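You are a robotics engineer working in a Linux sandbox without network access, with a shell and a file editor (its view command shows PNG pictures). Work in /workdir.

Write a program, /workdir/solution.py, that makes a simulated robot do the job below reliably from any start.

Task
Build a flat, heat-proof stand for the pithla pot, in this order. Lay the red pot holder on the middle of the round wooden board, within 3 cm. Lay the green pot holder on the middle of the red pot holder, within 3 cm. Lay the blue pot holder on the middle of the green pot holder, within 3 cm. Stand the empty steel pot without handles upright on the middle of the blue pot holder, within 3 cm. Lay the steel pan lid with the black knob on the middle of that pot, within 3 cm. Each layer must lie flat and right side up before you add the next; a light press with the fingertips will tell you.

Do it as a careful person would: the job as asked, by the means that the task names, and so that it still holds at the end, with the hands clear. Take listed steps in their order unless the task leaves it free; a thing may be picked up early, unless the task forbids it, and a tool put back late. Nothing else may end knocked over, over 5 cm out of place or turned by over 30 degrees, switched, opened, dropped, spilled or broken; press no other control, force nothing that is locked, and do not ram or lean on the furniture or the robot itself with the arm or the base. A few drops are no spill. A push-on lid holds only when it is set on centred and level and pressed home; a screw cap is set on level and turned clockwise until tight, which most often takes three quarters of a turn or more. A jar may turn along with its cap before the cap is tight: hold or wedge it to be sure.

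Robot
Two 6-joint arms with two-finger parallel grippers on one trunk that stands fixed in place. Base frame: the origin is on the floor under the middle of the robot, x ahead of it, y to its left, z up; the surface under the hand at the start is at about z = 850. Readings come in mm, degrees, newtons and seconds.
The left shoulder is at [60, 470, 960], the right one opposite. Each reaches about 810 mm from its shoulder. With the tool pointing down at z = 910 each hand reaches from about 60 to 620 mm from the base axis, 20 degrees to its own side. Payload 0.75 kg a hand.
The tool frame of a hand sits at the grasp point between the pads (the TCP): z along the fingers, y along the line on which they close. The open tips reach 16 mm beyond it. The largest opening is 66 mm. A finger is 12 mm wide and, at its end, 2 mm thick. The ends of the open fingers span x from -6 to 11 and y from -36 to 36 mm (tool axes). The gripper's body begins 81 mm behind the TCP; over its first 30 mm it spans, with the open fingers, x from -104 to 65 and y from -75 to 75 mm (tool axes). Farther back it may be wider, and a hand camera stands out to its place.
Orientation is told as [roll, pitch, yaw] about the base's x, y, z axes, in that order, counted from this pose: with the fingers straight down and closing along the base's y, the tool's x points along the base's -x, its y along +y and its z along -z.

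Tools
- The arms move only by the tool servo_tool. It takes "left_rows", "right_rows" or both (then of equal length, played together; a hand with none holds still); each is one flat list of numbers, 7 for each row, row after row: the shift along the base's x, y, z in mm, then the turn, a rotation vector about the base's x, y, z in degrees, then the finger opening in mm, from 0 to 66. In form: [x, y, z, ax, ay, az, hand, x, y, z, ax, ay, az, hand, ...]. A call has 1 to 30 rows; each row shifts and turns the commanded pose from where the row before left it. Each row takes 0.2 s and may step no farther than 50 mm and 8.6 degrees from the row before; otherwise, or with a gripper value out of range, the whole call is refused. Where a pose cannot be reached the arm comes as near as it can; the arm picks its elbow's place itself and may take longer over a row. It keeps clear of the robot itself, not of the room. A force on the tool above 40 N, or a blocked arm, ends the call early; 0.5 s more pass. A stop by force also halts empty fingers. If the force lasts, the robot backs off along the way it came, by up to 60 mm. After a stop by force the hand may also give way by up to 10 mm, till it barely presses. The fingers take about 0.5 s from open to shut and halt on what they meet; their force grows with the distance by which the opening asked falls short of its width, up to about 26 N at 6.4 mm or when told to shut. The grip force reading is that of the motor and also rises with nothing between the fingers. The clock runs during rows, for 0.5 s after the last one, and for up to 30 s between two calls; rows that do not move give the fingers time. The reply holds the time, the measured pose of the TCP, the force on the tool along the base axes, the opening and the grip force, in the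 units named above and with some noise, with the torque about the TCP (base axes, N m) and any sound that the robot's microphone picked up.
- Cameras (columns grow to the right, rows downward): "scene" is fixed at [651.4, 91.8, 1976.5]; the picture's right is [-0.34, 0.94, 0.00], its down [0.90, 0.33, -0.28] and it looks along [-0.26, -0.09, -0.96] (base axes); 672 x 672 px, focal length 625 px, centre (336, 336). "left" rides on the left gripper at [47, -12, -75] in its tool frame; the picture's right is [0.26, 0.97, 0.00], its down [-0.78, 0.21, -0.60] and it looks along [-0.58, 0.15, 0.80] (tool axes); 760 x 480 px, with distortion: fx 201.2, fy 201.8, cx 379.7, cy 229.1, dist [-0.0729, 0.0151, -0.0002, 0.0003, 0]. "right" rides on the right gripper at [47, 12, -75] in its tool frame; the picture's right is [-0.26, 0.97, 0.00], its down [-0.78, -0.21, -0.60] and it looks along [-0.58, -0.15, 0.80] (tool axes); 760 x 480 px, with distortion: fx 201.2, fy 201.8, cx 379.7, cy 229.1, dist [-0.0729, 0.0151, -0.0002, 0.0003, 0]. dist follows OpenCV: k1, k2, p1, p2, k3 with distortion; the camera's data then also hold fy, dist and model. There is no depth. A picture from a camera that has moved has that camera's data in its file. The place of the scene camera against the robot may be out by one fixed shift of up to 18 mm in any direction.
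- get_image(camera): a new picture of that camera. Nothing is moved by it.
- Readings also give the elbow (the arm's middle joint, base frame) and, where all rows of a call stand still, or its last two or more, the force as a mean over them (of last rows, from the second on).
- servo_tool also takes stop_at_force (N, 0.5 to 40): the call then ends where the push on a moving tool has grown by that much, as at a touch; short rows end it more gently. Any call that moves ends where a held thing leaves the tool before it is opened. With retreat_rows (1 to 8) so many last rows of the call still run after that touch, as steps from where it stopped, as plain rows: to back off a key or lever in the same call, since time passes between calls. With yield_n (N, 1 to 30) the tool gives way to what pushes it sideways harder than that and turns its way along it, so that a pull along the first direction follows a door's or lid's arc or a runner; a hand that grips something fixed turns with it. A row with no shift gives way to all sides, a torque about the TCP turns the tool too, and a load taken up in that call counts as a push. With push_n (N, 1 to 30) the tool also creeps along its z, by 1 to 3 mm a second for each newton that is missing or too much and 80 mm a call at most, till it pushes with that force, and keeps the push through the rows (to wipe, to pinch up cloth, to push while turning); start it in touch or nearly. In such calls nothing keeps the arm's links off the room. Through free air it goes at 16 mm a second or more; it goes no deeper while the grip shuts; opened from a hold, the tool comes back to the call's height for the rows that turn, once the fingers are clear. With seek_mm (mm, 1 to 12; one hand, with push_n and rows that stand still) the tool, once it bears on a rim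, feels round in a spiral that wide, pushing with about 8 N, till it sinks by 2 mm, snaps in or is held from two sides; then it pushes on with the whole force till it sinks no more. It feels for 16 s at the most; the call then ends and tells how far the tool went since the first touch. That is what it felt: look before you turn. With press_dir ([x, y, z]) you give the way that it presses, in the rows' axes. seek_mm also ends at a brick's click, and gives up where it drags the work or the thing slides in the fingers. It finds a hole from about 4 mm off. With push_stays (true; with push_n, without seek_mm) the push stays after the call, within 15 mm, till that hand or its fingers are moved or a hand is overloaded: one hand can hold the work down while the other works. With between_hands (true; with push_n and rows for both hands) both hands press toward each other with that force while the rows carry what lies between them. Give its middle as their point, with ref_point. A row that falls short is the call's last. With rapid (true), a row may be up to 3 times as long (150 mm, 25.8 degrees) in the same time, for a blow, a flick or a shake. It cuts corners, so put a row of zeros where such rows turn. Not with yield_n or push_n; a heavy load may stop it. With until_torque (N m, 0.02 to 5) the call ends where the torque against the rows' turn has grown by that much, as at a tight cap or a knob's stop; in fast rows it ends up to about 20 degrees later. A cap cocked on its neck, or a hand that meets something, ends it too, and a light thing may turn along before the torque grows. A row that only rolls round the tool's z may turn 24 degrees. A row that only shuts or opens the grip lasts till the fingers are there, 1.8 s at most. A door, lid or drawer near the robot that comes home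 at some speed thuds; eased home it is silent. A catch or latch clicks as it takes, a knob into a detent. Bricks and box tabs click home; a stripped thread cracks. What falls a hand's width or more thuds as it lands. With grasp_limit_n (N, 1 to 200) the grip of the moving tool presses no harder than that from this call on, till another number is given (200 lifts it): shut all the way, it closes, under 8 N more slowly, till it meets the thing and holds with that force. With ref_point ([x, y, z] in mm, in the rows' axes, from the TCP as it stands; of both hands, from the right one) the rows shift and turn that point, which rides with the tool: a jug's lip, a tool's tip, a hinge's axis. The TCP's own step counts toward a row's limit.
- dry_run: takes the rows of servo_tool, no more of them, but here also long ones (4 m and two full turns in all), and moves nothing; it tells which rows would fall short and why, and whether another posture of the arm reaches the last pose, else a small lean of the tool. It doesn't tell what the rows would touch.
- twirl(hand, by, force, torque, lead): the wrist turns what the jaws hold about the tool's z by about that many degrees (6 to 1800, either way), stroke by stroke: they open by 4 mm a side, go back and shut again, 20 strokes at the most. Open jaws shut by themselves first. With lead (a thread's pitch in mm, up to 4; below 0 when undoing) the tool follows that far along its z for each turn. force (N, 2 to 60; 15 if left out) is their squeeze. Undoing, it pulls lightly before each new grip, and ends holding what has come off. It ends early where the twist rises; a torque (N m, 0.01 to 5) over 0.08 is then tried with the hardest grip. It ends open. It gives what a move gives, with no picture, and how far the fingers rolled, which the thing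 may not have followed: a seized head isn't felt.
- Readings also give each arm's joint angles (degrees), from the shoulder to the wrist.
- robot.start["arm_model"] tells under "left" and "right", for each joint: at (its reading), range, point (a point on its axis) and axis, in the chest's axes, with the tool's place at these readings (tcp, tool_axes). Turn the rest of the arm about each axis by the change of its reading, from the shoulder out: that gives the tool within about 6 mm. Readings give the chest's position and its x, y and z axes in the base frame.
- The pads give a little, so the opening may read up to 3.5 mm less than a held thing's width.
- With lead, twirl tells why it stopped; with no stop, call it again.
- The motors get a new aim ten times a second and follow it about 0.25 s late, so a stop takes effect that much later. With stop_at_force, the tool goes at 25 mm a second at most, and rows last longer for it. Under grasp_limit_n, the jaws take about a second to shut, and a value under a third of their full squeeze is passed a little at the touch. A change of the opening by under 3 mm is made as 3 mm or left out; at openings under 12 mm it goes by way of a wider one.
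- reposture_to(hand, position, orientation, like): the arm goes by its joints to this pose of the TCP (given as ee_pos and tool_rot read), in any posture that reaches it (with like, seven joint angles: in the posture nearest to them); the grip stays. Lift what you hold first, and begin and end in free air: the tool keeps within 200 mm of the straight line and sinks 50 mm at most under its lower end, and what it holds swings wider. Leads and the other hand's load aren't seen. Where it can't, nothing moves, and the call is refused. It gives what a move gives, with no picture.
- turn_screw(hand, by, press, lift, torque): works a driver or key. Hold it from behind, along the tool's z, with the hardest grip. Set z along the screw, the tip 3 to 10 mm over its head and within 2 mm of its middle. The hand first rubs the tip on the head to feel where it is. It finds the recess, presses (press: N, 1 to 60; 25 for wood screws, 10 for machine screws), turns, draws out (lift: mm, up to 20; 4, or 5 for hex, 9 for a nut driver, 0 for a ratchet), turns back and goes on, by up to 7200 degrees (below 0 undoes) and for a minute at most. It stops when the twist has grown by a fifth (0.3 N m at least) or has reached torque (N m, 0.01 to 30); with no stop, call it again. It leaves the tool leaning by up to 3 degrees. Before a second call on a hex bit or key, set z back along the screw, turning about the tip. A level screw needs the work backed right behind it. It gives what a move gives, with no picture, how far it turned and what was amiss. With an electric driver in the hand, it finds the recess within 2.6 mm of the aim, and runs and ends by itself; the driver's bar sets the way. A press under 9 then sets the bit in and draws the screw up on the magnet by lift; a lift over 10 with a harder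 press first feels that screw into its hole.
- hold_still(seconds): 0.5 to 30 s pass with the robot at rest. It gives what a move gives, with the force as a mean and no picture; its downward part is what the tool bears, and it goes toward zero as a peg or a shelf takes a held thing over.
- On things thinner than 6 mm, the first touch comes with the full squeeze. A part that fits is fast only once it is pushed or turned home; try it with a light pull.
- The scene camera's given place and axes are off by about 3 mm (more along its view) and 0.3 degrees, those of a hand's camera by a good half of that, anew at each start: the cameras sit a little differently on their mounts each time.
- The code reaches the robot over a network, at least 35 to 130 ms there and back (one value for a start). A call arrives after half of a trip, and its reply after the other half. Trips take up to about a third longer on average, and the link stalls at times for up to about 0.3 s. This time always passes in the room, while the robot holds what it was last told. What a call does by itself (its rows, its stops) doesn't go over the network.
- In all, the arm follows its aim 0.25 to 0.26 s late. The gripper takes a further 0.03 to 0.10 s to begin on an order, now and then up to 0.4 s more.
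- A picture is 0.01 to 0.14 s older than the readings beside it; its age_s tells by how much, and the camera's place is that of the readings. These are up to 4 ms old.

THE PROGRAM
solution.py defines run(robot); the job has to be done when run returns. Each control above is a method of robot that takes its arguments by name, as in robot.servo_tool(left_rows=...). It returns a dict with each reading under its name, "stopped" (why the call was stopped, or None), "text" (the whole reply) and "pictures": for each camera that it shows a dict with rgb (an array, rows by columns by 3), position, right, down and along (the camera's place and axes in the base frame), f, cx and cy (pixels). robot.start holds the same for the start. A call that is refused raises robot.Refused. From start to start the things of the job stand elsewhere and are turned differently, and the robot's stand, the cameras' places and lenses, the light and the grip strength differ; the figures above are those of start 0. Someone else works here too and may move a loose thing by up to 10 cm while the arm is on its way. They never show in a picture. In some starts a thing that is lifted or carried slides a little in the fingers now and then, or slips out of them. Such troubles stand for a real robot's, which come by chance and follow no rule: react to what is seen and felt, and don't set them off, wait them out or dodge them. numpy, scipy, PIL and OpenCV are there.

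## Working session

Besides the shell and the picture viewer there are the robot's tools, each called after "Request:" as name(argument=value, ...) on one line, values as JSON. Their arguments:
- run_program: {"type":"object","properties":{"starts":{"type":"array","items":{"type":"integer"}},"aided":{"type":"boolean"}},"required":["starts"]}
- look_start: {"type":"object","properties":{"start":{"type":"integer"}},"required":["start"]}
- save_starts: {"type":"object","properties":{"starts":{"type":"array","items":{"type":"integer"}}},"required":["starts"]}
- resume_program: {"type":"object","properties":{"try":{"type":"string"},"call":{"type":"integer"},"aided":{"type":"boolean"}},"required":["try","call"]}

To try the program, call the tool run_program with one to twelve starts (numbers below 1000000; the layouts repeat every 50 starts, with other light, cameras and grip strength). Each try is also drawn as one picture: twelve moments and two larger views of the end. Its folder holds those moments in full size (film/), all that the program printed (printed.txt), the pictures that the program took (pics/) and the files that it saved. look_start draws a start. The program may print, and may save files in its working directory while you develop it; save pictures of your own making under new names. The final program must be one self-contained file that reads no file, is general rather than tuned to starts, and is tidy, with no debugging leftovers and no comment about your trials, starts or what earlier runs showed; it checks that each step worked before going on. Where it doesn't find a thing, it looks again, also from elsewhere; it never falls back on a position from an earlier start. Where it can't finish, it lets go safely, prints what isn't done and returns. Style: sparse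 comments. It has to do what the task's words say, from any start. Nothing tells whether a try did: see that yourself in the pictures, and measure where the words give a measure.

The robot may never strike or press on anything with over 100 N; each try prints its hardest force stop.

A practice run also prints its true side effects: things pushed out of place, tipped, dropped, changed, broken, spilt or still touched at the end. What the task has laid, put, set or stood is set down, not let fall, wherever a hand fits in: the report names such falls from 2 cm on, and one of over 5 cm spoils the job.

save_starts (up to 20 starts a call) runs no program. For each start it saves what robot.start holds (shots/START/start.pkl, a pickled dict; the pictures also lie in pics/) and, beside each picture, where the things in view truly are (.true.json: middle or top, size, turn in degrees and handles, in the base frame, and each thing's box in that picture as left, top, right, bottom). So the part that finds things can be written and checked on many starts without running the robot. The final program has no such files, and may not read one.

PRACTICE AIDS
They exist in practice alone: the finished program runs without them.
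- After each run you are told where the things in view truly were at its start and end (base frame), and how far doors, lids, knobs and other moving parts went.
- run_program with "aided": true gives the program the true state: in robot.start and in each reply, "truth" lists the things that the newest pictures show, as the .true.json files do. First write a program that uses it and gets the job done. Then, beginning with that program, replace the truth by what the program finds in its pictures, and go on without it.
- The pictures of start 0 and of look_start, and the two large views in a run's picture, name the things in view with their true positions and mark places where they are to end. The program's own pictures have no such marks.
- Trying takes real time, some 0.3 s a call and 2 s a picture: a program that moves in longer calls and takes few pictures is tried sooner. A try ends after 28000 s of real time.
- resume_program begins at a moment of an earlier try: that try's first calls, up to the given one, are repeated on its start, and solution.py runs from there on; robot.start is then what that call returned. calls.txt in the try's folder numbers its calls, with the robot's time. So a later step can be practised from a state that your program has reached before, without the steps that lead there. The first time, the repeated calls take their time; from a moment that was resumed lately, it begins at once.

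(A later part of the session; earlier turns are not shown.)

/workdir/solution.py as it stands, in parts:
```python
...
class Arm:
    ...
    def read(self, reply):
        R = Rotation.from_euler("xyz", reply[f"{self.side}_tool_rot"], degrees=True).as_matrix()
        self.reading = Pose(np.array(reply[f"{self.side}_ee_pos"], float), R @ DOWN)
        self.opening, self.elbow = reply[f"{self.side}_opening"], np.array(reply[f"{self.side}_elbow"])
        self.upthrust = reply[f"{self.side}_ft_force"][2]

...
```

View /workdir/runs/028_start237/film.png

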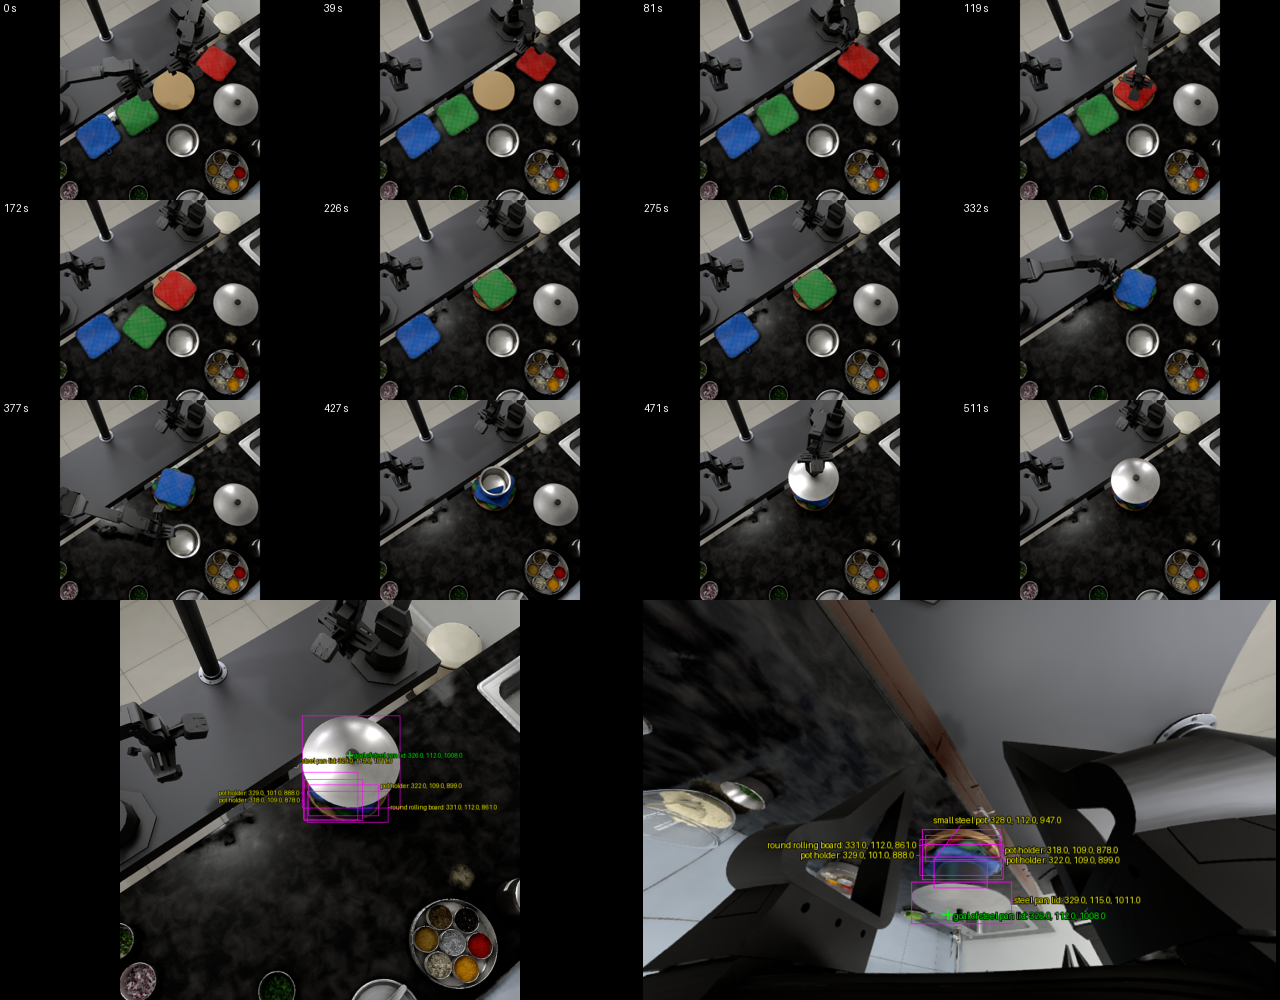

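View /workdir/runs/028_start242/film.png

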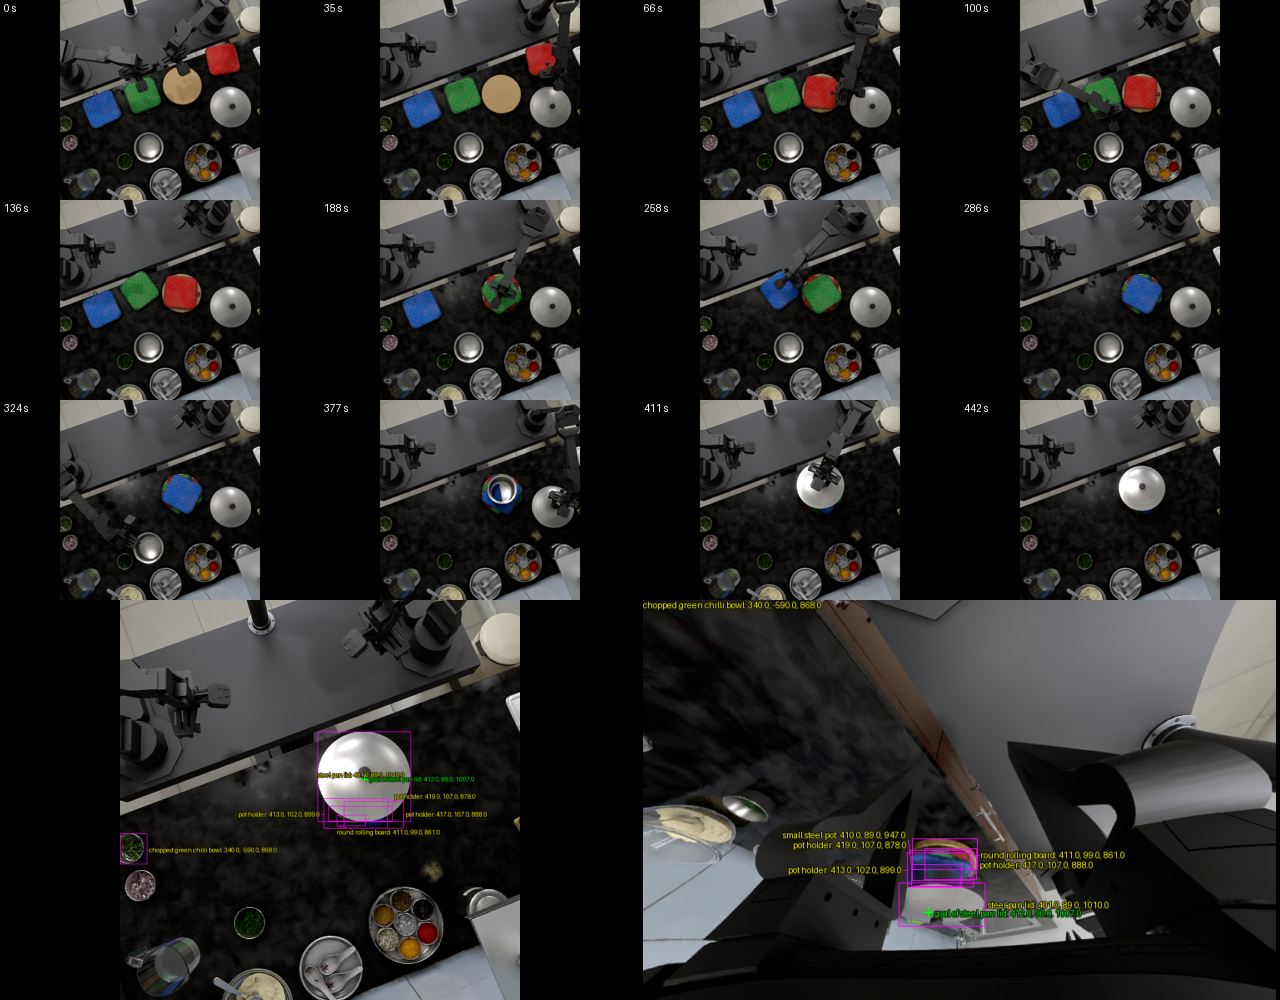

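```bash
cd /workdir && cat src/*.py | cmp - solution.py && echo same && python3 -c "import ast;t=ast.parse(open('solution.py').read());print('parses; run defined:',any(isinstance(n,ast.FunctionDef) and n.name=='run' for n in t.body))" && wc -l solution.py && (grep -nE "\bopen\(|pickle|truth|imwrite|np\.load|np\.save" solution.py || echo "no file access, no truth")
```

```text
same
parses; run defined: True
1161 solution.py
no file access, no truth
```

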